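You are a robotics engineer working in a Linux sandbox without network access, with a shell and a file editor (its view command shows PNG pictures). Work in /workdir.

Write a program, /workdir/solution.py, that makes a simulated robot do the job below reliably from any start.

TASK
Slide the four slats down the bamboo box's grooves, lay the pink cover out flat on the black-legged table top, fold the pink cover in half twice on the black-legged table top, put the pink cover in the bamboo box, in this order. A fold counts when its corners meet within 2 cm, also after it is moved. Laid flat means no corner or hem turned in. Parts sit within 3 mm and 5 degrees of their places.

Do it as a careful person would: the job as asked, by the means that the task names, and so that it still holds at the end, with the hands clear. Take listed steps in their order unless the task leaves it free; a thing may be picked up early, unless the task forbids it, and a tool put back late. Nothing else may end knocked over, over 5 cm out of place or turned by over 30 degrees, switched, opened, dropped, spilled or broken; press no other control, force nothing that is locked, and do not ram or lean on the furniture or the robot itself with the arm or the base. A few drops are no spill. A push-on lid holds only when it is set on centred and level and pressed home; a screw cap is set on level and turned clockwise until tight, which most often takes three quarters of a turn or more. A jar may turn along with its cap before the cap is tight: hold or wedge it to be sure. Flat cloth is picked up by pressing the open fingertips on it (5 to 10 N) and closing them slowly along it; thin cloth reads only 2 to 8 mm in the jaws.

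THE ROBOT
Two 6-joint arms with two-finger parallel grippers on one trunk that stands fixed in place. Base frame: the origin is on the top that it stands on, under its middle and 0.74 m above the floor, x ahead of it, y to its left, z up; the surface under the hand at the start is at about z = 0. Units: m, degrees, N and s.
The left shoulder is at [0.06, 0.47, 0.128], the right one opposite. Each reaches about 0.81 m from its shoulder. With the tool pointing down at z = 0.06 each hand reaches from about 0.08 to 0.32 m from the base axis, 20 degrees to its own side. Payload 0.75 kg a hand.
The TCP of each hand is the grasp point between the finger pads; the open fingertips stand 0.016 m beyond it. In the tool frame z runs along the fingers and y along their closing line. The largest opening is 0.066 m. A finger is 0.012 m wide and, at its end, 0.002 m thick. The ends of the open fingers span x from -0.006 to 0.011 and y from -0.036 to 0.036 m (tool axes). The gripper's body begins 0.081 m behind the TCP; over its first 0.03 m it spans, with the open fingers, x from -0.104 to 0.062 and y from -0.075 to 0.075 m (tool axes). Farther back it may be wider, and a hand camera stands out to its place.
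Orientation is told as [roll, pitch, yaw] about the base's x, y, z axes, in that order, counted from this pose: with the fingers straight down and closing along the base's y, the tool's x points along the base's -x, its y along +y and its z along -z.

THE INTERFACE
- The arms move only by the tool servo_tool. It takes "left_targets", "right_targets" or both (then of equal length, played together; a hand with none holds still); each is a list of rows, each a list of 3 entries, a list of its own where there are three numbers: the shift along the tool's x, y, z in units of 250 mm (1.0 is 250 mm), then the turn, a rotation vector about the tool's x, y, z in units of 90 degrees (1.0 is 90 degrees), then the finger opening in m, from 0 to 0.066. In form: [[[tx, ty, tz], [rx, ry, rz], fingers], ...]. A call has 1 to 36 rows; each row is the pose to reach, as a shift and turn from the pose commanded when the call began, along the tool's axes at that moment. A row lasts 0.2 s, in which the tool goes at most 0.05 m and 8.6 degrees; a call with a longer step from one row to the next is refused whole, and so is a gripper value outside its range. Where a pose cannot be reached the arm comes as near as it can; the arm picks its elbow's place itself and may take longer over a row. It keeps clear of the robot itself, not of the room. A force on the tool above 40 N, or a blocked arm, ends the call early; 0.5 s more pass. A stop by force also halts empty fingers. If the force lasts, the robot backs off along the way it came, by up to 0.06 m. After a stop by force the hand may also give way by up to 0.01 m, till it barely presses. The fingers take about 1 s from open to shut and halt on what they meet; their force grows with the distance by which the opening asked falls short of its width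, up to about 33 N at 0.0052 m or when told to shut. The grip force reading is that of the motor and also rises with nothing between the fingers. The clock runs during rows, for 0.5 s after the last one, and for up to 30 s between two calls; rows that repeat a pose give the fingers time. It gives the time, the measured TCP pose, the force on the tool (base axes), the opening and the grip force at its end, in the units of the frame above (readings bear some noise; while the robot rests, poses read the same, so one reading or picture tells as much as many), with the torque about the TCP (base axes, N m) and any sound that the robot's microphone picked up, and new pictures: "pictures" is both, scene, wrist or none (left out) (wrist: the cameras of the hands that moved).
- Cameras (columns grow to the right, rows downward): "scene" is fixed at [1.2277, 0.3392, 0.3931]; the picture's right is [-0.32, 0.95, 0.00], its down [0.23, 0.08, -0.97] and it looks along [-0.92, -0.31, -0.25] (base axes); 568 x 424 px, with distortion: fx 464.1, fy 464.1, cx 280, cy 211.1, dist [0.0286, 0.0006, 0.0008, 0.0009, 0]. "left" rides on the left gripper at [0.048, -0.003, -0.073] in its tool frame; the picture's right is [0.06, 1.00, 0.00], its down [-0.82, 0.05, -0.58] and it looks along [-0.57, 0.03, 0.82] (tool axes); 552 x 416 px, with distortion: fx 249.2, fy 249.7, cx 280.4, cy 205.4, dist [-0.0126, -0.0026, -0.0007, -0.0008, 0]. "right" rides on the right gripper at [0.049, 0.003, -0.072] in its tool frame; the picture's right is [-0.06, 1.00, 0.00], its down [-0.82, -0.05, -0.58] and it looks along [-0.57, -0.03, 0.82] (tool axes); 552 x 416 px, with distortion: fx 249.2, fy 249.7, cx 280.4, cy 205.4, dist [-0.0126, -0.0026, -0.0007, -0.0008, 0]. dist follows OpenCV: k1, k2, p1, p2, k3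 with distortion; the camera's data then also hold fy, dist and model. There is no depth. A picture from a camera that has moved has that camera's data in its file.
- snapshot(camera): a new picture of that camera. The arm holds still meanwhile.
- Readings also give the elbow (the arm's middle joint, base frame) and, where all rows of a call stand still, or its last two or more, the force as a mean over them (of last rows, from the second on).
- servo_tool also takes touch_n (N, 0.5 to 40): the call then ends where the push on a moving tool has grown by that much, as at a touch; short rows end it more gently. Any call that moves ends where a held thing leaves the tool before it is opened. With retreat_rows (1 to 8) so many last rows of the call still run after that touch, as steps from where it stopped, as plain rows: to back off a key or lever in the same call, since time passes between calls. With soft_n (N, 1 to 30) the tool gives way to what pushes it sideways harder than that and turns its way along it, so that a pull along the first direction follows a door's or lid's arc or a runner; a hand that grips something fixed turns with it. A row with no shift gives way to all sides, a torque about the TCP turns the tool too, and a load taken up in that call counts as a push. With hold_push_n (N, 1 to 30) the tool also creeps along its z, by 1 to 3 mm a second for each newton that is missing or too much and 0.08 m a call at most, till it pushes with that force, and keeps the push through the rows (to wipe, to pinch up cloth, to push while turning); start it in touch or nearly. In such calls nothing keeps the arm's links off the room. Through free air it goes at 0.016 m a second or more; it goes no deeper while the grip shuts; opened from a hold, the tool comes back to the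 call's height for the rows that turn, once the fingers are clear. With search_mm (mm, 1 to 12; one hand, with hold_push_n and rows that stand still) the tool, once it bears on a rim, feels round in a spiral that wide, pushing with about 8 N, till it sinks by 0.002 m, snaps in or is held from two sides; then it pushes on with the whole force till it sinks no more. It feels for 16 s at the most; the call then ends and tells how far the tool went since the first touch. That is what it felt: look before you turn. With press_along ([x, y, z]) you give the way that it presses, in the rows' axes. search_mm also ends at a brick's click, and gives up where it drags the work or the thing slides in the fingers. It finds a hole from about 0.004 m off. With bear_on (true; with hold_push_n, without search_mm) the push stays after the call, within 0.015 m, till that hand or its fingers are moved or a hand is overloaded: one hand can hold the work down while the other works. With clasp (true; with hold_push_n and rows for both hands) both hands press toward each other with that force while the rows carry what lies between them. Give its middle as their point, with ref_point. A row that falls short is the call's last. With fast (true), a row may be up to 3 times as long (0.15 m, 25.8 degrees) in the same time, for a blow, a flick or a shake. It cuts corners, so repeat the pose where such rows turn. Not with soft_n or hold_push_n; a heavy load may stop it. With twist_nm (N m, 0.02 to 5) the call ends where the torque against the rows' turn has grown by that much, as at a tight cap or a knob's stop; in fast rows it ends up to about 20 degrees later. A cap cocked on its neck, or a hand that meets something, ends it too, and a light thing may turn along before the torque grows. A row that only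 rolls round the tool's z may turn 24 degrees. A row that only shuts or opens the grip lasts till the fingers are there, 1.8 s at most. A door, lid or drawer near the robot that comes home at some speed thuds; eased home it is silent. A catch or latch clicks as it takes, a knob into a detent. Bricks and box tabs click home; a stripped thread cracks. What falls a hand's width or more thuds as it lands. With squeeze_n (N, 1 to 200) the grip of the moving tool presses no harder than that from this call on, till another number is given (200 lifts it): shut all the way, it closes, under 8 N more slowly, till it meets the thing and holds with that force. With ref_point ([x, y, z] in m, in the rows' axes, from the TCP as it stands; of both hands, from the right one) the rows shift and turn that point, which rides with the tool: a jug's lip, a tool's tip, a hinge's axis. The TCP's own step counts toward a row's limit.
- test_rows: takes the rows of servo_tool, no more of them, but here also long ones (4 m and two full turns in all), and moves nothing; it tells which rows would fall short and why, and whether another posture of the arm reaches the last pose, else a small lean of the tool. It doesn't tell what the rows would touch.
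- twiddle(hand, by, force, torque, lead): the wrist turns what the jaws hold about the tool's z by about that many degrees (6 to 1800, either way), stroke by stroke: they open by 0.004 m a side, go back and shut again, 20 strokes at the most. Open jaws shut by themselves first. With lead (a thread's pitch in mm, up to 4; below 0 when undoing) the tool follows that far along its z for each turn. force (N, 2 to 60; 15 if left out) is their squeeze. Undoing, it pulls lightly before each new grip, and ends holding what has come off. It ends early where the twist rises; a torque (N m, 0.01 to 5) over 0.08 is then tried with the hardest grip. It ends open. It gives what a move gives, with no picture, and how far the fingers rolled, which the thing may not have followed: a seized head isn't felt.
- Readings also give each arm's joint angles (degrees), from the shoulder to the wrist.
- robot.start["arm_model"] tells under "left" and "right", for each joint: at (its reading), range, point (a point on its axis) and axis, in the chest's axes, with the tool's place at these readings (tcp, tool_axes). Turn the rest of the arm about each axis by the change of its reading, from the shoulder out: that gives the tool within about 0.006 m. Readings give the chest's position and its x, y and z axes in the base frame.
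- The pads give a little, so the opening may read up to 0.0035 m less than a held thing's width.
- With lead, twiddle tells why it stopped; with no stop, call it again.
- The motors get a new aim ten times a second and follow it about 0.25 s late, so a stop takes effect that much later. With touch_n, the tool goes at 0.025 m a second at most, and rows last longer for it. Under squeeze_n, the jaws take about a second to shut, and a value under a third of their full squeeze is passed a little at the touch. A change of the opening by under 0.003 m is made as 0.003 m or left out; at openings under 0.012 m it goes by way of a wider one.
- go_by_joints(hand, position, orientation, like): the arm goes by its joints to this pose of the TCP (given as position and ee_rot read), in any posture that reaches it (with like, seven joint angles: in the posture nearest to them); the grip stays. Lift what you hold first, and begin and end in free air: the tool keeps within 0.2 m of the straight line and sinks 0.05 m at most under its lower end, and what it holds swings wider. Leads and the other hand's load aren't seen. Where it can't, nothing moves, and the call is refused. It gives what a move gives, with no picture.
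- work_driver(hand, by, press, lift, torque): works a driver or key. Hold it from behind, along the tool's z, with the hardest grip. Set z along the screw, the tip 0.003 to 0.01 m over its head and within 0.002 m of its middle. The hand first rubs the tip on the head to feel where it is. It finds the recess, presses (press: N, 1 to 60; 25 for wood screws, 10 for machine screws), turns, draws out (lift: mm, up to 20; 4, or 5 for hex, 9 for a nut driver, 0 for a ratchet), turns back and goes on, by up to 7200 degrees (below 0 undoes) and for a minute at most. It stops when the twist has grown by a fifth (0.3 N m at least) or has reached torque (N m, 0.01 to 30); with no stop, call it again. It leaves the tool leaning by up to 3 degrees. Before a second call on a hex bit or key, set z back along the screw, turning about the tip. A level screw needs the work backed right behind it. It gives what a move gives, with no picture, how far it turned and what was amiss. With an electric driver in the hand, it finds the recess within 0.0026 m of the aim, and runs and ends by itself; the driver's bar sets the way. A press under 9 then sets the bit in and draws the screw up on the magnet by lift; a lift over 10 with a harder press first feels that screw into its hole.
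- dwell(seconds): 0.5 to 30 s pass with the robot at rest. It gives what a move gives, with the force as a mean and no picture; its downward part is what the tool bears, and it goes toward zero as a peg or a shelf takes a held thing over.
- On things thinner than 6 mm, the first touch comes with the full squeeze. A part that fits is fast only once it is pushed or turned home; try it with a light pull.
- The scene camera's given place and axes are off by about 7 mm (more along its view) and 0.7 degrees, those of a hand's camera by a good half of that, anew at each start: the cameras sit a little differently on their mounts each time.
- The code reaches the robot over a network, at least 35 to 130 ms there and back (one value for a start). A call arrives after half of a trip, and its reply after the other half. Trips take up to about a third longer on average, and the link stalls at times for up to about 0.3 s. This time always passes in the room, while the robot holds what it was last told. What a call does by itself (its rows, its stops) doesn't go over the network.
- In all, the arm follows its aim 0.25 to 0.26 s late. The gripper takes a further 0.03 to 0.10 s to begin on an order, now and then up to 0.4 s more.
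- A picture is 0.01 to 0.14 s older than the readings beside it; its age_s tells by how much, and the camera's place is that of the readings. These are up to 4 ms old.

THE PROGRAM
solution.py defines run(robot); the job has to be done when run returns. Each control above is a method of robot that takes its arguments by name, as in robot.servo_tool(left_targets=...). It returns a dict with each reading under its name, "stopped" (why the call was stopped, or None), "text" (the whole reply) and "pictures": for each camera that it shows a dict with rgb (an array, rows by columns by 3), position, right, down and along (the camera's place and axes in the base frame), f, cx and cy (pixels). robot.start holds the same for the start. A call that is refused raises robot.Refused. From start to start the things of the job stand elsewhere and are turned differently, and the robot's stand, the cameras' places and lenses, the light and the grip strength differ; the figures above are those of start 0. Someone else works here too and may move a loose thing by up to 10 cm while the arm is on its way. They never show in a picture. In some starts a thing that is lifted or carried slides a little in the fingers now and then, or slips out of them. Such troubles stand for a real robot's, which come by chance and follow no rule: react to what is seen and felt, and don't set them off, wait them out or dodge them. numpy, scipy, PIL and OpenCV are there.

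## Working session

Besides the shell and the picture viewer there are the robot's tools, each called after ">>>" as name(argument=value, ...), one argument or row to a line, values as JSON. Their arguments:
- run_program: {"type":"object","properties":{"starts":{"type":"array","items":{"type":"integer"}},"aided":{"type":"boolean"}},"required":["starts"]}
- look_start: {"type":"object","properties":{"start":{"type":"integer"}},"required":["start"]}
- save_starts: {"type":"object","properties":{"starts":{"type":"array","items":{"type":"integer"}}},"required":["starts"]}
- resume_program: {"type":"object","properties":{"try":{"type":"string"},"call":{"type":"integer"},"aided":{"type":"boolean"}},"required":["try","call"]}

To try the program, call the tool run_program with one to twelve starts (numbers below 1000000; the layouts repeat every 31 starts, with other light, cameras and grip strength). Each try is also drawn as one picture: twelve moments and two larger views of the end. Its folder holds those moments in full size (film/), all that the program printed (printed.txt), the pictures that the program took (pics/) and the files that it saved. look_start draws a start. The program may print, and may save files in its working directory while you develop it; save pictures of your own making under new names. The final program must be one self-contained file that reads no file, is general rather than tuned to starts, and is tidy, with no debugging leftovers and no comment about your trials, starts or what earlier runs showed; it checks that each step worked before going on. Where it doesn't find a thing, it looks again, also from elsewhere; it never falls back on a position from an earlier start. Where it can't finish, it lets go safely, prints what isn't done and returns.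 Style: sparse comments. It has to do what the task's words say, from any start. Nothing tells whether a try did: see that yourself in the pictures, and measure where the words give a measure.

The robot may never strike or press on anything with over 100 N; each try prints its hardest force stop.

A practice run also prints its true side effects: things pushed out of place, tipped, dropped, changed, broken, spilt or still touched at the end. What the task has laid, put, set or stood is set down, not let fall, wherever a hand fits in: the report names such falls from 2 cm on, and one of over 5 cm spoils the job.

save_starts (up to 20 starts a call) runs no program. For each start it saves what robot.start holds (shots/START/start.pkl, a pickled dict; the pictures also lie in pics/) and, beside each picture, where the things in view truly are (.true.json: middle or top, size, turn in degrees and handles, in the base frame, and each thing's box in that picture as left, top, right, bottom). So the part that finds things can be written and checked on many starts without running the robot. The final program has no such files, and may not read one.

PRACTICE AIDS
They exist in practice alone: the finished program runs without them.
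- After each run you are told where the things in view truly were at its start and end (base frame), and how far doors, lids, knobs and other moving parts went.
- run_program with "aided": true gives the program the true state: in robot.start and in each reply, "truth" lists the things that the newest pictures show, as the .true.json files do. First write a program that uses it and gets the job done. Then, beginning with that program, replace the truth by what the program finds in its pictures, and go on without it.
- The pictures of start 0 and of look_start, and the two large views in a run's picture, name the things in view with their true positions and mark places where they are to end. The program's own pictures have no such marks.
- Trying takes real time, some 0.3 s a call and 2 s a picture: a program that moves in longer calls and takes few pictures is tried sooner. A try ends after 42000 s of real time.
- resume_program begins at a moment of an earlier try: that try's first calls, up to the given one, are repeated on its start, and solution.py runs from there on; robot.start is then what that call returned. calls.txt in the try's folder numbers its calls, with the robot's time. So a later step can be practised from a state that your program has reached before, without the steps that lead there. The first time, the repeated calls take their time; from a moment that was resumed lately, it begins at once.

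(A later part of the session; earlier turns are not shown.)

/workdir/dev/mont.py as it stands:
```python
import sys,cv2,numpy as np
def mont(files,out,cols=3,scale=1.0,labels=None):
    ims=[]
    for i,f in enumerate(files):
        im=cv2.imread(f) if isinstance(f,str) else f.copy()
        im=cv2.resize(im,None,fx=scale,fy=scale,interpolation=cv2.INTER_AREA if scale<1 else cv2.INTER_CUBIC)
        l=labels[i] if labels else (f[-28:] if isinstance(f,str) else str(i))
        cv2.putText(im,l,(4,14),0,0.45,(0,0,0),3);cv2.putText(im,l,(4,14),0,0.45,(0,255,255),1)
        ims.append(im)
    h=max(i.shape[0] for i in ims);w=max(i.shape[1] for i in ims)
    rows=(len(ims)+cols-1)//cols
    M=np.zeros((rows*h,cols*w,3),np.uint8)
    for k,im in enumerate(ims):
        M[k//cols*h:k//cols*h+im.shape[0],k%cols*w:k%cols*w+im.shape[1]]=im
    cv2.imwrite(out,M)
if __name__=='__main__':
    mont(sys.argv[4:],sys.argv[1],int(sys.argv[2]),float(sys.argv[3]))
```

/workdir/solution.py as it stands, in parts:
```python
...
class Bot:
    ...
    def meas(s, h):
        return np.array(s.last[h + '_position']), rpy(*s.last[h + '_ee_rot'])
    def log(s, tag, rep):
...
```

```bash
mkdir -p /workdir/src; cd /workdir; cat > src/10_geom.py <<'E'
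"""Builds the bamboo box from its four slats, then spreads, folds and stows the pink cover."""
import itertools
import math

import cv2
import numpy as np

OPEN = 0.066
TIP = 0.016
DOWN = np.diag([-1.0, 1.0, -1.0])
UP = np.array([0.0, 0.0, 1.0])


class Failed(Exception):
    pass


# ---------------------------------------------------------------- geometry

def rot(v):
    return cv2.Rodrigues(np.asarray(v, float))[0]


def rotvec(R):
    w = np.array([R[2, 1] - R[1, 2], R[0, 2] - R[2, 0], R[1, 0] - R[0, 1]]) / 2
    sin, cos = np.linalg.norm(w), (np.trace(R) - 1) / 2
    if sin > 1e-6:
        return w * math.atan2(sin, cos) / sin
    return w if cos > 0 else cv2.Rodrigues(np.ascontiguousarray(R))[0].ravel()


def pose(p=(0, 0, 0), R=None):
    T = np.eye(4)
    T[:3, 3] = p
    if R is not None:
        T[:3, :3] = R
    return T


def shift(x=0.0, y=0.0, z=0.0):
    return pose((x, y, z))


def turn(roll=0.0, pitch=0.0, yaw=0.0):
    r, p, y = np.radians([roll, pitch, yaw])
    return pose(R=rot([0, 0, y]) @ rot([0, p, 0]) @ rot([r, 0, 0]))


def tool(p, yaw=0.0, pitch=0.0, roll=0.0):
    return pose(p, turn(roll, pitch, yaw)[:3, :3] @ DOWN)


def inv(T):
    return pose(-T[:3, :3].T @ T[:3, 3], T[:3, :3].T)


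def nudge(v):
    return pose(v[:3], rot(v[3:]))


def gap(A, B):
    """The shift and turn from pose A to pose B, in A's axes."""
    D = inv(A) @ B
    return np.r_[D[:3, 3], rotvec(D[:3, :3])]


def carry(T, points):
    return np.asarray(points, float) @ T[:3, :3].T + T[:3, 3]


def skew(v):
    return np.array([[0, -v[2], v[1]], [v[2], 0, -v[0]], [-v[1], v[0], 0]])


def adjoint(T):
    R = T[:3, :3]
    return np.block([[R, skew(T[:3, 3]) @ R], [np.zeros((3, 3)), R]])


def spread(mm, degrees):
    return np.diag(np.r_[np.ones(3) * mm / 1000, np.radians(np.ones(3) * degrees)] ** 2)


def unit(v):
    return np.asarray(v, float) / (np.linalg.norm(v) + 1e-12)


def heading(v):
    return math.degrees(math.atan2(v[1], v[0]))


def wrap(degrees, period=360.0):
    return (degrees + period / 2) % period - period / 2


def on_table(T):
    return shift(T[0, 3], T[1, 3]) @ turn(yaw=heading(T[:3, 0]))


E
cat > src/20_robot.py <<'E'
# ---------------------------------------------------------------- arms

class Arm:
    """Kinematics of one arm, with its calibration and an estimate of the pose last commanded."""
    UPPER, FORE, HAND = np.array([0.06, 0.0, 0.3]), 0.3, 0.2
    LOW = np.radians([-172, -100, 20, -170, 8, -171])
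    HIGH = np.radians([172, 68, 168, 170, 122, 171])
    PLAY = np.radians([0.13, 0.55, 0.36, 0.2, 0.2, 0.25])
    SAG = np.radians([0, 2.2, 0, 0, 0, 0])

    def __init__(self, name, start):
        self.name = name
        self.shoulder = np.add(start['arm_model'][name]['point'][1], start['chest position'])
        self.side = math.copysign(1, self.shoulder[1])
        self.offsets, self.drift, self.mount = np.zeros(6), np.zeros(3), np.zeros(6)
        self.lean = np.zeros(6)
        self.update(start)
        self.opening = min(OPEN, self.width + 0.001)
        self.aim = self.command(self.q, self.lean)
        self.goal = self.pose
        self.lens = inv(self.read) @ camera_pose(start['pictures'][name])

    def update(self, reply):
        self.read = pose(reply[self.name + '_position'], turn(*reply[self.name + '_ee_rot'])[:3, :3] @ DOWN)
        self.q = self.solve(self.read)
        self.width = reply[self.name + '_gripper_width']
        self.force = np.array(reply[self.name + '_wrist_force'])

    def chain(self, q):
        R1 = rot([0, 0, q[0]])
        R2 = R1 @ rot([0, q[1], 0])
        R3 = R1 @ rot([0, q[1] + q[2], 0])
        R4 = R3 @ rot([0, 0, q[3]])
        R5 = R4 @ rot([0, q[4], 0])
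        elbow = self.shoulder + R2 @ self.UPPER
        wrist = elbow + self.FORE * R3[:, 2]
        T = pose(wrist + self.HAND * R5[:, 2], R5 @ rot([0, 0, q[5]]))
        axes = np.array([UP, R1[:, 1], R1[:, 1], R3[:, 2], R4[:, 1], R5[:, 2]])
        points = np.array([self.shoulder, self.shoulder, elbow, wrist, wrist, wrist])
        return T, np.vstack([np.cross(axes, T[:3, 3] - points).T, axes.T])

    def solve(self, T):
        w = T[:3, 3] - self.HAND * T[:3, 2] - self.shoulder
        a, b, d = np.linalg.norm(self.UPPER), self.FORE, np.linalg.norm(w)
        swing, line = math.atan2(w[1], w[0]), math.atan2(math.hypot(w[0], w[1]), w[2])
        upper = line - math.acos(np.clip((a * a + d * d - b * b) / (2 * a * d), -1, 1))
        fore = line + math.acos(np.clip((b * b + d * d - a * a) / (2 * b * d), -1, 1))
        lift = upper - math.atan2(self.UPPER[0], self.UPPER[2])
        W = (rot([0, 0, swing]) @ rot([0, fore, 0])).T @ T[:3, :3]
        return np.array([swing, lift, fore - lift, math.atan2(W[1, 2], W[0, 2]),
                         math.acos(np.clip(W[2, 2], -1, 1)), math.atan2(W[2, 1], -W[2, 0])])

    def true_pose(self, q):
        return pose(self.drift) @ self.chain(q + self.offsets)[0]

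    def joints_for(self, T):
        return self.solve(pose(-self.drift) @ T) - self.offsets

    @property
    def pose(self):
        return self.true_pose(self.q)

    def margin(self, T):
        """Degrees that the nearest joint has left at this pose."""
        q = self.joints_for(T)
        return math.degrees(min((q - self.LOW).min(), (self.HIGH - q).min()))

    def command(self, q, lean):
        """The pose to command so that the soft, sticky joints come to rest at q."""
        return self.chain(q + self.SAG * self.chain(q)[1][2] + self.PLAY * lean)[0]

    def between(self, A, B):
        """Poses from A to B as a function of 0..1, rolling the way that the last joint allows."""
        axis = np.cross(A[:3, 2], B[:3, 2])
        swing = unit(axis) * math.atan2(np.linalg.norm(axis), A[:3, 2] @ B[:3, 2])
        rest = (rot(swing) @ A[:3, :3]).T @ B[:3, :3]
        roll = math.atan2(rest[1, 0], rest[0, 0])

        def at(s, roll):
            return pose(A[:3, 3] + s * (B[:3, 3] - A[:3, 3]), rot(s * swing) @ A[:3, :3] @ rot([0, 0, s * roll]))

        last = [self.joints_for(at(s, roll))[5] for s in np.linspace(0, 1, 9)]
        if np.abs(np.diff(last)).max() > math.pi:
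            roll -= 2 * math.pi * round((np.unwrap(last)[-1] - last[-1]) / (2 * math.pi))
        return (lambda s: at(s, roll)), math.degrees(math.hypot(np.linalg.norm(swing), roll))


class Rig:
    """Moves both arms along paths given as true poses, and takes pictures."""

    def __init__(self, robot):
        self.robot = robot
        self.left, self.right = Arm('left', robot.start), Arm('right', robot.start)
        self.arms = [self.left, self.right]
        self.stopped = None

    def move(self, paths, grip=None, step=0.035, spin=7.0, hold=0, trust=0.6, **options):
        """paths: arm -> pose or list of poses. trust: how far the readings correct the aim (0 in contact)."""
        paths = {a: (p if isinstance(p, list) else [p]) for a, p in paths.items()}
        tracks = {a: [] for a in paths}
        for i in range(max(map(len, paths.values()))):
            legs, count = {}, 1
            for a, path in paths.items():
                A, B = (tracks[a][-1] if i else a.goal), path[min(i, len(path) - 1)]
                legs[a], angle = a.between(A, B)
                count = max(count, math.ceil(np.linalg.norm(B[:3, 3] - A[:3, 3]) / step), math.ceil(angle / spin))
            for a in paths:
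                tracks[a] += [legs[a](k / count) for k in range(1, count + 1)]
        plans = {}
        for a, track in tracks.items():
            q, lean, plans[a] = a.q, a.lean, []
            openings = grip.get(a) if isinstance(grip, dict) else grip
            openings = np.atleast_1d(a.opening if openings is None else openings)
            for k in range(max(len(track) + hold, len(openings))):
                T = track[min(k, len(track) - 1)]
                new = a.joints_for(T)
                lean = np.clip(lean + (new - q) / np.radians(0.06), -1, 1)
                q = new
                plans[a].append((a.command(q, lean), openings[min(k, len(openings) - 1)], lean, T))
        return self.play(plans, trust, options)

    def play(self, plans, trust, options):
        rows = {a: [] for a in plans}
        for k in range(max(map(len, plans.values()))):
            now = {a: plan[min(k, len(plan) - 1)] for a, plan in plans.items()}
            before = {a: rows[a][-1][0] if k else a.aim for a in plans}
            steps = {a: gap(before[a], now[a][0]) for a in plans}
            count = max(math.ceil(max(np.linalg.norm(v[:3]) / 0.049, np.linalg.norm(v[3:]) / 0.147, 1))
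                        for v in steps.values())
            for a in plans:
                rows[a] += [(before[a] @ nudge(steps[a] * j / count), *now[a][1:]) for j in range(1, count + 1)]
        total = len(next(iter(rows.values())))
        size = 1
        first = 0
        while first < total:
            size = min(36, total - first)
            for a in plans:
                turned = np.cumsum([np.linalg.norm(gap(p[0], r[0])[3:]) for p, r in
                                    zip([(a.aim,)] + rows[a][first:], rows[a][first:first + size])])
                size = min(size, int((turned < 2.8).sum()))
            targets = {}
            for a in plans:
                moves = [(gap(a.aim, r[0]), r[1]) for r in rows[a][first:first + size]]
                targets[a.name + '_targets'] = [[(v[:3] / 0.25).tolist(), (v[3:] / (math.pi / 2)).tolist(),
                                                 float(np.clip(g, 0, OPEN))] for v, g in moves]
            reply = self.robot.servo_tool(**targets, **options)
            first += size
            self.stopped = reply['stopped'] or ('out of reach' if 'out of reach' in reply['text'] else None)
            for a in self.arms:
                a.update(reply)
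            for a in plans:
                a.aim, a.opening, a.lean, a.goal = rows[a][first - 1]
                if self.stopped or 'hold_push_n' in options:
                    a.lean, a.goal = np.zeros(6), a.pose
                    a.aim = a.command(a.q, a.lean)
                elif first == total:
                    a.aim = a.aim @ nudge(trust * gap(a.aim, a.command(a.q, a.lean)))
            log('  move', reply['time'], size, self.stopped, *[(a.name[0], r1(a.pose[:3, 3] * 1e3), r1((a.pose - a.goal)[:3, 3] * 1e3), r1(np.degrees(gap(a.goal, a.pose)[3:])), a.width, r1(a.force)) for a in plans])  #D
            if self.stopped:
                log('  STOP', [l for l in reply['text'].split('\n') if not l.startswith(('left_', 'right_', 'time', 'chest')) and 'allow a turn' not in l])  #D
                return False
        return True

    def settle(self, goals, within=0.001, lever=0.1, tries=6):
        """Corrects in free air till each hand is this close to its goal."""
        for _ in range(tries):
            errors = {a: gap(T, a.pose) for a, T in goals.items()}
            far = {a: goals[a] for a, e in errors.items()
                   if max(np.linalg.norm(e[:3]), lever * np.linalg.norm(e[3:])) > within}
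            if not far:
                return True
            for a in far:
                a.aim = a.command(a.q, a.lean)
            if not self.move(far, hold=1, trust=1.0):
                return False
        return False

    def grip(self, openings, **options):
        plans = {a: [(a.aim, g, a.lean, a.goal) for g in np.atleast_1d(gs)] for a, gs in openings.items()}
        return self.play(plans, 0.0, options)

    def look(self, arm):
        picture = self.robot.snapshot(camera=arm.name)['pictures'][arm.name]
        view = View(picture)
        view.arm, view.q = arm, arm.solve(view.T @ inv(arm.lens))
        view.place()
        return view


E
cat > src/30_vision.py <<'E'
# ---------------------------------------------------------------- pictures

def camera_pose(picture):
    u, _, vt = np.linalg.svd(np.column_stack([picture['right'], picture['down'], picture['along']]))
    return pose(picture['position'], u @ vt)


def sample(image, uv, border=cv2.BORDER_REPLICATE):
    uv = np.asarray(uv, np.float32)
    return cv2.remap(image, uv[..., 0], uv[..., 1], cv2.INTER_LINEAR, borderMode=border)


def disc(radius):
    return cv2.getStructuringElement(cv2.MORPH_ELLIPSE, (2 * radius + 1, 2 * radius + 1))


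class View:
    def __init__(self, picture):
        self.rgb = np.asarray(picture['rgb'])[..., :3]
        self.T = camera_pose(picture)
        self.K = np.array([[picture['f'], 0, picture['cx']], [0, picture.get('fy', picture['f']), picture['cy']], [0, 0, 1]])
        self.dist = np.array(picture.get('dist', np.zeros(5)), float)
        self.image = cv2.GaussianBlur(self.rgb.astype(np.float32), (0, 0), 0.7)
        self.height, self.width = self.rgb.shape[:2]
        smooth = cv2.GaussianBlur(self.image, (0, 0), 1.0)
        dark = (smooth[..., 0] - smooth[..., 2] < 6 + 0.22 * smooth[..., 0]) & (smooth.max(2) < 95)
        self.dark = cv2.morphologyEx(dark.astype(np.uint8), cv2.MORPH_OPEN, disc(3))
        self.hidden = cv2.dilate(self.dark, disc(4)).astype(np.float32)

    def place(self):
        self.hand = self.arm.true_pose(self.q)
        self.T = self.hand @ self.arm.lens @ nudge(self.arm.mount)

    def pixels(self, points):
        C = (np.asarray(points, float) - self.T[:3, 3]) @ self.T[:3, :3]
        z = np.maximum(C[..., 2], 1e-3)
        x, y = np.clip(C[..., 0] / z, -2, 2), np.clip(C[..., 1] / z, -2, 2)
        k1, k2, p1, p2, k3 = self.dist
        r2 = x * x + y * y
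        g = 1 + r2 * (k1 + r2 * (k2 + r2 * k3))
        return np.stack([self.K[0, 0] * (x * g + 2 * p1 * x * y + p2 * (r2 + 2 * x * x)) + self.K[0, 2],
                         self.K[1, 1] * (y * g + 2 * p2 * x * y + p1 * (r2 + 2 * y * y)) + self.K[1, 2]], -1)

    def rays(self, uv):
        xy = cv2.undistortPoints(np.asarray(uv, float).reshape(-1, 1, 2), self.K, self.dist)[:, 0]
        return np.c_[xy, np.ones(len(xy))] @ self.T[:3, :3].T

    def ground(self, uv, z=0.0):
        d = self.rays(uv)
        return self.T[:3, 3] + d * ((z - self.T[2, 3]) / np.minimum(d[:, 2], -1e-3))[:, None]

    def inside(self, uv, border=3):
        return ((uv > border) & (uv < [self.width - 1 - border, self.height - 1 - border])).all(-1)

    def doubt(self, T, mm, degrees):
        """An uncertainty of the hand's pose, expressed as one of a thing at pose T."""
        A = adjoint(inv(T) @ self.hand)
        return A @ spread(mm, degrees) @ A.T


# ---------------------------------------------------------------- rigid things, fitted by their edges

SLAT = np.array([0.237, 0.006, 0.052])
BOX_HALF, POST_IN, POST_TOP, FLOOR, GROOVE_AT, MOUTH = 0.137, 0.113, 0.062, 0.008, 0.125, 0.0045
RACK_HALF, RACK_SLOTS = (0.135, 0.1), (-0.075, -0.025, 0.025, 0.075)


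class Shape:
    """Points on a thing's edges, and the blocks that may hide them."""

    def __init__(self):
        self.P, self.D, self.tags, self.blocks = np.zeros((0, 3)), np.zeros((0, 3)), np.zeros(0, int), []

    def edge(self, a, b, tag=-1):
        a, b = np.array(a, float), np.array(b, float)
        length = np.linalg.norm(b - a)
        n = max(1, int(length / (0.003 if length > 0.03 else 0.0015)) - 1)
        self.P = np.vstack([self.P, a + np.outer(np.arange(1, n + 1) / (n + 1), b - a)])
        self.D = np.vstack([self.D, np.tile(unit(b - a), (n, 1))])
        self.tags = np.r_[self.tags, [tag] * n]

    def ring(self, corners, z, tag=-1):
        for a, b in zip(corners, corners[1:] + corners[:1]):
            self.edge((*a, z), (*b, z), tag)

    def block(self, centre, size, tag=-1, foot=False):
        (x0, y0, z0), (x1, y1, z1) = np.subtract(centre, np.divide(size, 2)), np.add(centre, np.divide(size, 2))
        corners = [(x0, y0), (x1, y0), (x1, y1), (x0, y1)]
        self.ring(corners, z1, tag)
        if foot:
            self.ring(corners, z0)
        for c in corners:
            self.edge((*c, z0), (*c, z1))
        self.blocks.append([(x0, y0, z0), (x1, y1, z1)])

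    def visible(self, eye):
        blocks = np.array(self.blocks)
        d = eye - self.P
        d = np.where(np.abs(d) < 1e-9, 1e-9, d)[:, None]
        a, b = (blocks[:, 0] + 1e-4 - self.P[:, None]) / d, (blocks[:, 1] - 1e-4 - self.P[:, None]) / d
        enter, leave = np.minimum(a, b).max(2), np.maximum(a, b).min(2)
        return ~((enter < leave) & (leave > 0) & (enter < 1)).any(1)


def wall_pose(side):
    """Where the slat of this side (0 to 3) sits in the box."""
    return turn(yaw=90 * side) @ shift(0, GROOVE_AT, FLOOR + SLAT[2] / 2)


def slot_pose(slot):
    return shift(0, RACK_SLOTS[slot], FLOOR + SLAT[2] / 2)


def box_shape(walls=()):
    shape = Shape()
    shape.block((0, 0, FLOOR / 2), (2 * BOX_HALF, 2 * BOX_HALF, FLOOR), foot=True)
    o, i, near, far = BOX_HALF, POST_IN, GROOVE_AT - MOUTH, GROOVE_AT + MOUTH
    for sx, sy in itertools.product((-1, 1), repeat=2):
        def mirrored(corners):
            return [(sx * a, sy * b) for a, b in corners]
        shape.ring(mirrored([(o, o), (i, o), (i, far), (near, far), (near, near), (far, near), (far, i), (o, i)]), POST_TOP)
        shape.ring(mirrored([(i, i), (near, i), (near, near), (i, near)]), POST_TOP)
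        for c in mirrored([(o, o), (i, o), (o, i), (i, i), (i, near + 0.001), (i, far - 0.001), (near + 0.001, i), (far - 0.001, i)]):
            shape.edge((*c, FLOOR), (*c, POST_TOP - 0.003))
        xy = np.sort(mirrored([(i, i), (o, o)]), axis=0)
        shape.blocks.append([(*xy[0], FLOOR), (*xy[1], POST_TOP)])
    for side in walls:
        T = wall_pose(side)
        shape.block(T[:3, 3], np.abs(T[:3, :3]) @ SLAT, tag=side)
    return shape


def rack_shape(slots):
    shape = Shape()
    shape.block((0, 0, FLOOR / 2), (2 * RACK_HALF[0], 2 * RACK_HALF[1], FLOOR), foot=True)
    shape.blocks.append([(-0.047, -0.095, FLOOR), (0.047, 0.095, 0.024)])
    for slot in slots:
        shape.block(slot_pose(slot)[:3, 3], SLAT, tag=slot)
    return shape


def slat_shape():
    shape = Shape()
    shape.block((0, 0, 0), SLAT, tag=0, foot=True)
    return shape


class Fit:
    """Pulls a shape's edges onto those of a picture, from pose T with the given uncertainty."""

    def __init__(self, view, shape, T, doubt, radii=(8, 6, 4, 3, 2, 2)):
        self.view, self.shape, self.T = view, shape, T
        self.score, self.count, self.tags, self.hits = 0.0, 0, np.zeros(0, int), np.zeros(0, bool)
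        prior = np.linalg.inv(doubt)
        for radius in radii:
            index, normal, found, strength = self.match(radius)
            if (strength > 0).sum() < 12:
                self.score = 0.0
                return
            P = shape.P[index]
            for _ in range(3):
                uv = view.pixels(carry(self.T, P))
                miss = ((found - uv) * normal).sum(1)
                J = np.column_stack([((view.pixels(carry(self.T @ nudge(1e-4 * e), P)) - uv) * normal).sum(1) / 1e-4
                                     for e in np.eye(6)])
                weight = strength / (1 + (miss / (0.25 * radius)) ** 2) / (0.8 * radius) ** 2
                self.info, self.pull = J.T @ (J * weight[:, None]), J.T @ (weight * miss)
                step = np.linalg.solve(self.info + prior, self.pull + prior @ gap(self.T, T))
                self.pull -= self.info @ step
                self.T = self.T @ nudge(step)
            self.tags, self.hits = shape.tags[index], (np.abs(miss - J @ step) < 0.9) & (strength > 0)
            self.count, self.score = len(index), self.hits.sum() / max(len(index), 40)

    def match(self, radius):
        view, shape = self.view, self.shape
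        uv = view.pixels(carry(self.T, shape.P))
        ok = shape.visible(carry(inv(self.T), view.T[:3, 3])) & view.inside(uv) & (sample(view.hidden, uv[None])[0] < 0.01)
        index, uv = np.flatnonzero(ok), uv[ok]
        if not len(index):
            return index, uv, uv, np.zeros(0)
        along = view.pixels(carry(self.T, shape.P[index] + 1e-3 * shape.D[index])) - uv
        along /= np.linalg.norm(along, axis=1, keepdims=True) + 1e-9
        normal = along[:, ::-1] * [-1, 1]
        s = np.arange(-radius - 1.5, radius + 1.6, 0.5)
        line = uv[:, None] + normal[:, None] * s[:, None]
        profile = sum(sample(view.image, line + k * along[:, None]) for k in (-1.5, 0, 1.5)) / 3
        g = np.linalg.norm(profile[:, 4:] - profile[:, :-4], axis=2) / (profile[:, 2:-2].mean(2) + 30)
        g *= sample(view.hidden, line[:, 2:-2]) < 0.01
        before, here, after, s = g[:, :-2], g[:, 1:-1], g[:, 2:], s[3:-3]
        peak = (here > before) & (here >= after) & (before > 0) & (after > 0) & (here > 0.06)
        merit = np.minimum(here, 0.3) * peak * np.exp(-0.5 * (s / (0.7 * radius)) ** 2)
        best = np.arange(len(index)), merit.argmax(1)
        a, b, c = before[best], here[best], after[best]
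        offset = s[best[1]] + np.clip(0.25 * (a - c) / np.minimum(a - 2 * b + c, -1e-9), -0.25, 0.25)
        return index, normal, uv + normal * offset[:, None], np.minimum(b / 0.15, 1) * peak[best]

    def share(self, tag):
        """How much of one part's top edges was found where it belongs."""
        mine = self.tags == tag
        return self.hits[mine].sum() / max(mine.sum(), 30)


def search(view, shape, period, mm, degrees):
    """Looks for a shape anywhere on the table in this picture."""
    smooth = np.log(cv2.GaussianBlur(view.image, (0, 0), 1.0) + 20)
    gx, gy = (cv2.Sobel(smooth, cv2.CV_32F, *d) / 8 for d in ((1, 0), (0, 1)))
    bins = 8
    maps = []
    for angle in np.arange(bins) * math.pi / bins:
        across = np.linalg.norm(gy * math.cos(angle) - gx * math.sin(angle), axis=2)
        along = np.linalg.norm(gx * math.cos(angle) + gy * math.sin(angle), axis=2)
        edge = np.clip((across - 1.5 * along - 0.025) / 0.05, 0, 1) * (1 - view.hidden)
        maps.append(cv2.GaussianBlur(cv2.dilate(edge.astype(np.float32), disc(3)), (0, 0), 3))
    maps = np.array(maps)
    top = np.flatnonzero((np.abs(shape.D[:, 2]) < 0.5) & (shape.P[:, 2] > 0.001))[::5]
    middle = view.ground([[view.width / 2, view.height / 3]])[0]
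    offsets = np.arange(-0.3, 0.301, 0.01)
    grid = np.array([(middle[0] + a, middle[1] + b, 0) for a in offsets for b in offsets])
    options = []
    for yaw in np.arange(-period / 2, period / 2, 5.0):
        P = grid[:, None] + carry(turn(yaw=yaw), shape.P[top])
        uv = view.pixels(P)
        d = view.pixels(P + carry(turn(yaw=yaw), 0.003 * shape.D[top])) - uv
        k = np.round(np.arctan2(d[..., 1], d[..., 0]) / math.pi * bins).astype(int) % bins
        ok = view.inside(uv)
        u, v = (np.where(ok, uv[..., i], 0).astype(int) for i in (0, 1))
        merit = (maps[k, v, u] * ok).mean(1)
        options += [(merit[i], *grid[i, :2], yaw) for i in np.argsort(-merit)[:6]]
    tried, fits = [], []
    for _, x, y, yaw in sorted(options, reverse=True):
        if len(tried) < 10 and all(math.hypot(x - a, y - b) > 0.015 or abs(wrap(yaw - c, period)) > 7 for a, b, c in tried):
            tried.append((x, y, yaw))
            T = shift(x, y) @ turn(yaw=yaw)
            fits.append(Fit(view, shape, T, view.doubt(T, mm, degrees) + spread((20, 20, 0), (0, 0, 8)), (16, 12, 8, 6, 4, 3, 2, 2)))
    return max(fits, key=lambda f: f.score * min(1, f.count / (0.5 * len(shape.P))))


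def calibrate(arms, fits, places):
    """Solves for joint offsets, camera mounts and the things' places from fits given as (thing, fit)."""
    names = list(places)
    sigma = np.r_[np.tile(np.r_[np.radians([2, 0.8, 0.8, 3.5, 2, 2]), [0.006] * 3, [0.004] * 3, np.radians([0.3] * 3)], 2),
                  np.ones(3 * len(names))]
    seen = [inv(fit.view.T) @ fit.T for _, fit in fits]
    for _ in range(6):
        H = np.diag(sigma ** -2.0)
        b = -H @ np.r_[np.concatenate([np.r_[a.offsets, a.drift, a.mount] for a in arms]), np.zeros(3 * len(names))]
        for (name, fit), relative in zip(fits, seen):
            view, arm = fit.view, fit.view.arm
            view.place()
            fit.T = view.T @ relative
            to_thing = adjoint(inv(fit.T) @ pose(view.hand[:3, 3]))
            J = np.zeros((6, len(sigma)))
            k, n = 15 * arms.index(arm), 30 + 3 * names.index(name)
            J[:, k:k + 6] = -to_thing @ arm.chain(view.q + arm.offsets)[1]
            J[:, k + 6:k + 9] = -to_thing[:, :3]
            J[:, k + 9:k + 15] = -adjoint(inv(relative))
            J[[0, 1, 5], [n, n + 1, n + 2]] = 1
            soften = np.linalg.inv(np.eye(6) + fit.info @ view.doubt(fit.T, 0.3, 0.06))
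            info, miss = soften @ fit.info, gap(fit.T, places[name])
            fit.chi = miss @ info @ miss
            weight = 1 / (1 + fit.chi / 20)
            H += weight * J.T @ info @ J
            b += weight * J.T @ (soften @ fit.pull - info @ miss)
        step = np.linalg.solve(H, b)
        for arm, x in zip(arms, step[:30].reshape(2, 15)):
            arm.offsets, arm.drift, arm.mount = arm.offsets + x[:6], arm.drift + x[6:9], arm.mount + x[9:]
        for name, x in zip(names, step[30:].reshape(-1, 3)):
            places[name] = places[name] @ nudge([x[0], x[1], 0, 0, 0, x[2]])


E
cat > dev/hook.py <<'E'
import pickle as _pk, time as _tm
_LOG = []; _DBG = []
def r1(v): return [round(float(x), 1) for x in np.ravel(v)]
def log(*a):
    _DBG.append(' '.join(str(x) for x in a))
def show(name, im):
    cv2.imwrite(f'd_{len(_LOG):03d}_{name}.png', im)
def draw(fit, k=1):
    v = fit.view
    im = cv2.resize(v.rgb[..., ::-1], None, fx=k, fy=k, interpolation=cv2.INTER_CUBIC)
    ok = fit.shape.visible(carry(inv(fit.T), v.T[:3, 3]))
    for u in v.pixels(carry(fit.T, fit.shape.P[ok])): cv2.circle(im, tuple(int(round(x)) for x in (u + .5) * k - .5), 0 if k < 3 else 1, (255, 255, 0), -1)
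    return im
def truth(name):
    for kind, kw, rep in _LOG[::-1]:
        t = [x for x in rep.get('truth', []) if x['name'] == name and 'top' not in x]
        if t or rep.get('pictures'): return t
    return []
class _Rec:
    def __init__(s, robot):
        s.r = robot; s.start = robot.start; s.Refused = robot.Refused; _LOG.append(('start', {}, dict(robot.start)))
    def __getattr__(s, n):
        def f(**kw):
            rep = getattr(s.r, n)(**kw); _LOG.append((n, kw, dict(rep)))
            if n == 'snapshot': log('  snap', len(_LOG) - 1, kw['camera'])
            return rep
        return f
_run = run
def run(robot):
    t0 = _tm.time()
    try: _run(_Rec(robot))
    except Exception:
        import traceback; log(traceback.format_exc()); print(traceback.format_exc()[-600:])
    finally:
        log('real time', round(_tm.time() - t0), 'cpu', round(_tm.process_time()))
        open('dbg.txt', 'w').write('\n'.join(_DBG) + '\n')
        for n, kw, rep in _LOG:
            if rep.get('pictures'): rep['pictures'] = {c: dict(p, rgb=cv2.imencode('.png', np.asarray(p['rgb']))[1]) for c, p in rep['pictures'].items()}
        _pk.dump(_LOG, open('log.pkl', 'wb'))
E
cat > dev/build.sh <<'E'
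#!/bin/bash
# build.sh [final | extra.py]
cd /workdir
if [ "$1" = final ]; then cat src/*.py | grep -v '#D$' > solution.py
else cat src/*.py $1 dev/hook.py > solution.py; fi
python3 -m py_compile solution.py; cat src/*.py dev/hook.py > dev/lib.py
E
chmod +x dev/build.sh; echo 'def run(robot): pass' > src/90_main.py; dev/build.sh
cat > dev/util.py <<'E'
import sys; sys.path.insert(0,'/workdir/dev')
from lib import *
import lib, pickle, json, glob, time
from mont import mont
np.set_printoptions(precision=4, suppress=True, linewidth=170)
def load(d):
    L=pickle.load(open(f'/workdir/runs/{d}/log.pkl','rb'))
    for e in L:
        for p in (e[-1].get('pictures') or {}).values():
            if p['rgb'].ndim<3: p['rgb']=cv2.imdecode(p['rgb'],1)
    return L
def mkview(arm,pic):
    v=View(pic); v.arm=arm; v.q=arm.solve(v.T@inv(arm.lens)); v.place(); return v
E
cat > dev/t1.py <<'E'
from util import *
for s in (1,2,3,9):
    L=load(f'006_start{s}'); st=pickle.load(open(f'/workdir/shots/{s}/start.pkl','rb'))
    arms=[Arm('left',st),Arm('right',st)]; shapes={'rack':rack_shape(range(4)),'box':box_shape()}; places={}; fits=[]
    for a,n,per in zip(arms,('rack','box'),(180,90)):
        t=time.time(); f=search(mkview(a,L[0][1]['pictures'][a.name]),shapes[n],per,8,5); places[n]=on_table(f.T); fits.append((n,f))
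        print(s,n,round(f.score,2),f.count,len(shapes[n].P),f.T[:3,3],round(heading(f.T[:3,0]),1),round(time.time()-t,1))
    calibrate(arms,fits,places)
    for i in (1,15,20,18,19,16,17,14,12,3,9,21):
        for a,n in zip(arms,('rack','box')):
            v=mkview(a,L[i][1]['pictures'][a.name]); k=len(fits)<12
            f=Fit(v,shapes[n],places[n],v.doubt(places[n],*((5,2) if k else (1.5,.4))),(16,12,8,6,4,3,2,2) if k else (6,4,3,2,2))
            e=gap(v.hand,places[n]@inv(f.T)@v.hand)
            if s==1: print(i,n,round(f.score,2),f.count,r1(e[:3]*1e3),np.round(np.degrees(e[3:]),2))
            if f.score>.55: fits.append((n,f))
        calibrate(arms,fits,places)
    print([round(f.chi) for n,f in fits])
    for a in arms: print(a.name,r1(np.degrees(a.offsets)),r1(a.drift*1e3),r1(a.mount[:3]*1e3),np.round(np.degrees(a.mount[3:]),2))
    for n in places: print(n,places[n][:2,3],round(heading(places[n][:3,0]),2))
E
cd dev; python3 t1.py
```

```text
1 rack 0.85 1021 1532 [ 0.3854  0.2977 -0.0003] -3.8 2.9
1 box 0.87 747 1512 [ 0.2961 -0.3726 -0.0011] -2.0 1.2
1 rack 0.86 874 [0.4, 0.3, 1.8] [-0.12  0.03  0.27]
1 box 0.94 378 [0.4, 0.2, 0.1] [ 0.61  0.15 -0.25]
15 rack 0.83 691 [-2.9, 1.6, 0.7] [0.27 0.1  0.2 ]
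15 box 0.82 730 [3.5, 1.3, 0.4] [0.15 0.15 0.05]
20 rack 0.91 756 [-3.2, 0.7, -1.0] [0.2  0.81 0.  ]
20 box 0.74 638 [2.6, 1.4, 2.3] [-0.06 -0.46  0.65]
18 rack 0.92 507 [-2.1, -2.0, -3.2] [-0.36  0.57 -0.25]
18 box 0.87 435 [-0.7, 0.8, 1.1] [0.34 0.27 0.08]
19 rack 0.74 843 [-0.1, -0.7, -2.3] [0.01 0.2  0.14]
19 box 0.79 778 [-3.5, -0.2, -0.8] [ 0.04  0.29 -0.09]
16 rack 0.82 867 [-0.4, 0.4, -0.4] [0.03 0.02 0.06]
16 box 0.8 243 [0.8, -1.5, -0.3] [0.09 0.11 0.11]
17 rack 0.92 543 [0.1, -1.7, -3.6] [ 0.46 -0.2   0.25]
17 box 0.78 329 [0.2, -0.6, 0.1] [0.04 0.05 0.08]
14 rack 0.88 475 [-0.9, -0.9, 0.8] [-0.05 -0.14 -0.02]
14 box 0.86 230 [-0.7, -0.7, -0.5] [ 0.04 -0.02 -0.08]
12 rack 0.8 582 [0.2, -0.9, -0.4] [ 0.36 -0.07  0.07]
12 box 0.88 309 [0.3, 0.2, 0.2] [ 0.01 -0.03 -0.04]
3 rack 0.82 410 [-0.3, -0.2, -0.3] [ 0.28  0.15 -0.12]
3 box 0.75 326 [-0.8, -0.3, 0.1] [ 0.06  0.16 -0.09]
9 rack 0.84 411 [-0.2, 0.3, -0.1] [ 0.26  0.13 -0.13]
9 box 0.74 311 [-0.7, -0.4, 0.4] [ 0.13  0.16 -0.12]
21 rack 0.82 336 [-0.5, -0.1, 0.5] [-0.22 -0.01  0.14]
21 box 0.75 329 [-0.5, -0.3, -0.0] [0.1  0.22 0.11]
[9, 4, 2, 0, 11, 3, 25, 62, 13, 3, 11, 3, 2, 1, 88, 2, 3, 2, 10, 2, 5, 2, 5, 5, 3, 1]
left [-0.1, -0.5, 0.4, -3.2, -1.7, 1.1] [1.4, -0.7, -0.1] [1.7, -3.9, -0.9] [-0.15 -0.08 -0.04]
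right [-0.0, 0.4, -0.0, -6.1, -0.5, -0.4] [-0.6, -0.2, 2.0] [3.7, -1.1, -4.3] [-0.04  0.09  0.03]
rack [0.3826 0.2694] -4.84
box [ 0.3077 -0.4127] -2.18
2 rack 0.85 1056 1532 [0.3231 0.2741 0.0073] 16.9 3.0
2 box 0.75 943 1512 [ 0.2981 -0.4142  0.0016] -0.7 1.3
[3, 1, 4, 9, 9, 2, 18, 2, 24, 1, 41, 10, 4, 3, 3, 0, 10, 1, 10, 4, 5, 0, 4, 0, 4, 1]
left [-0.3, -0.1, -0.1, -1.0, -0.8, -2.1] [-1.2, -0.8, 0.3] [2.6, -0.4, 8.7] [0.22 0.46 0.25]
right [0.7, -0.0, -0.0, 1.4, -2.0, -1.1] [0.1, 0.7, -1.4] [1.0, -0.6, -2.5] [-0.32 -0.1  -0.1 ]
rack [0.3202 0.2714] 18.59
box [ 0.312  -0.3933] 1.06
3 rack 0.88 986 1532 [ 0.3225  0.2631 -0.0034] -3.1 3.0
3 box 0.88 871 1512 [ 0.3042 -0.41   -0.0051] -1.0 1.1
[3, 2, 7, 10, 5, 3, 11, 3, 7, 2, 12, 4, 6, 2, 2, 1, 3, 0, 2, 5, 3, 2, 2, 2, 7, 0]
left [-0.1, 0.0, -0.4, 1.0, 1.8, -1.1] [-0.3, -0.2, -2.1] [-4.2, -4.5, -3.4] [-0.    0.02  0.01]
right [0.6, -0.0, 0.3, 0.9, 0.0, -1.2] [0.2, 0.7, 1.7] [2.6, 0.8, -4.5] [-0.25 -0.   -0.05]
rack [0.312  0.2728] -2.5
box [ 0.3015 -0.395 ] 0.85
9 rack 0.84 988 1532 [ 0.2992  0.2614 -0.0035] 25.2 2.7
9 box 0.85 922 1512 [ 0.299  -0.4025  0.0003] -1.0 1.1
[2, 5, 3, 7, 7, 2, 28, 2, 4, 1, 49, 22, 11, 4, 2, 2, 5, 7, 2, 4, 0, 2, 1, 1, 2, 5]
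left [-0.5, -0.1, 0.2, 1.1, 0.7, 0.2] [-1.3, -0.1, 1.6] [-0.6, 0.8, -3.2] [0.11 0.07 0.06]
right [0.8, -0.4, 0.8, 0.5, -0.7, -1.2] [-0.4, 0.7, 0.4] [-1.6, 3.5, -1.4] [-0.17  0.03 -0.  ]
rack [0.2943 0.2693] 24.25
box [ 0.3022 -0.3941] 0.92
```

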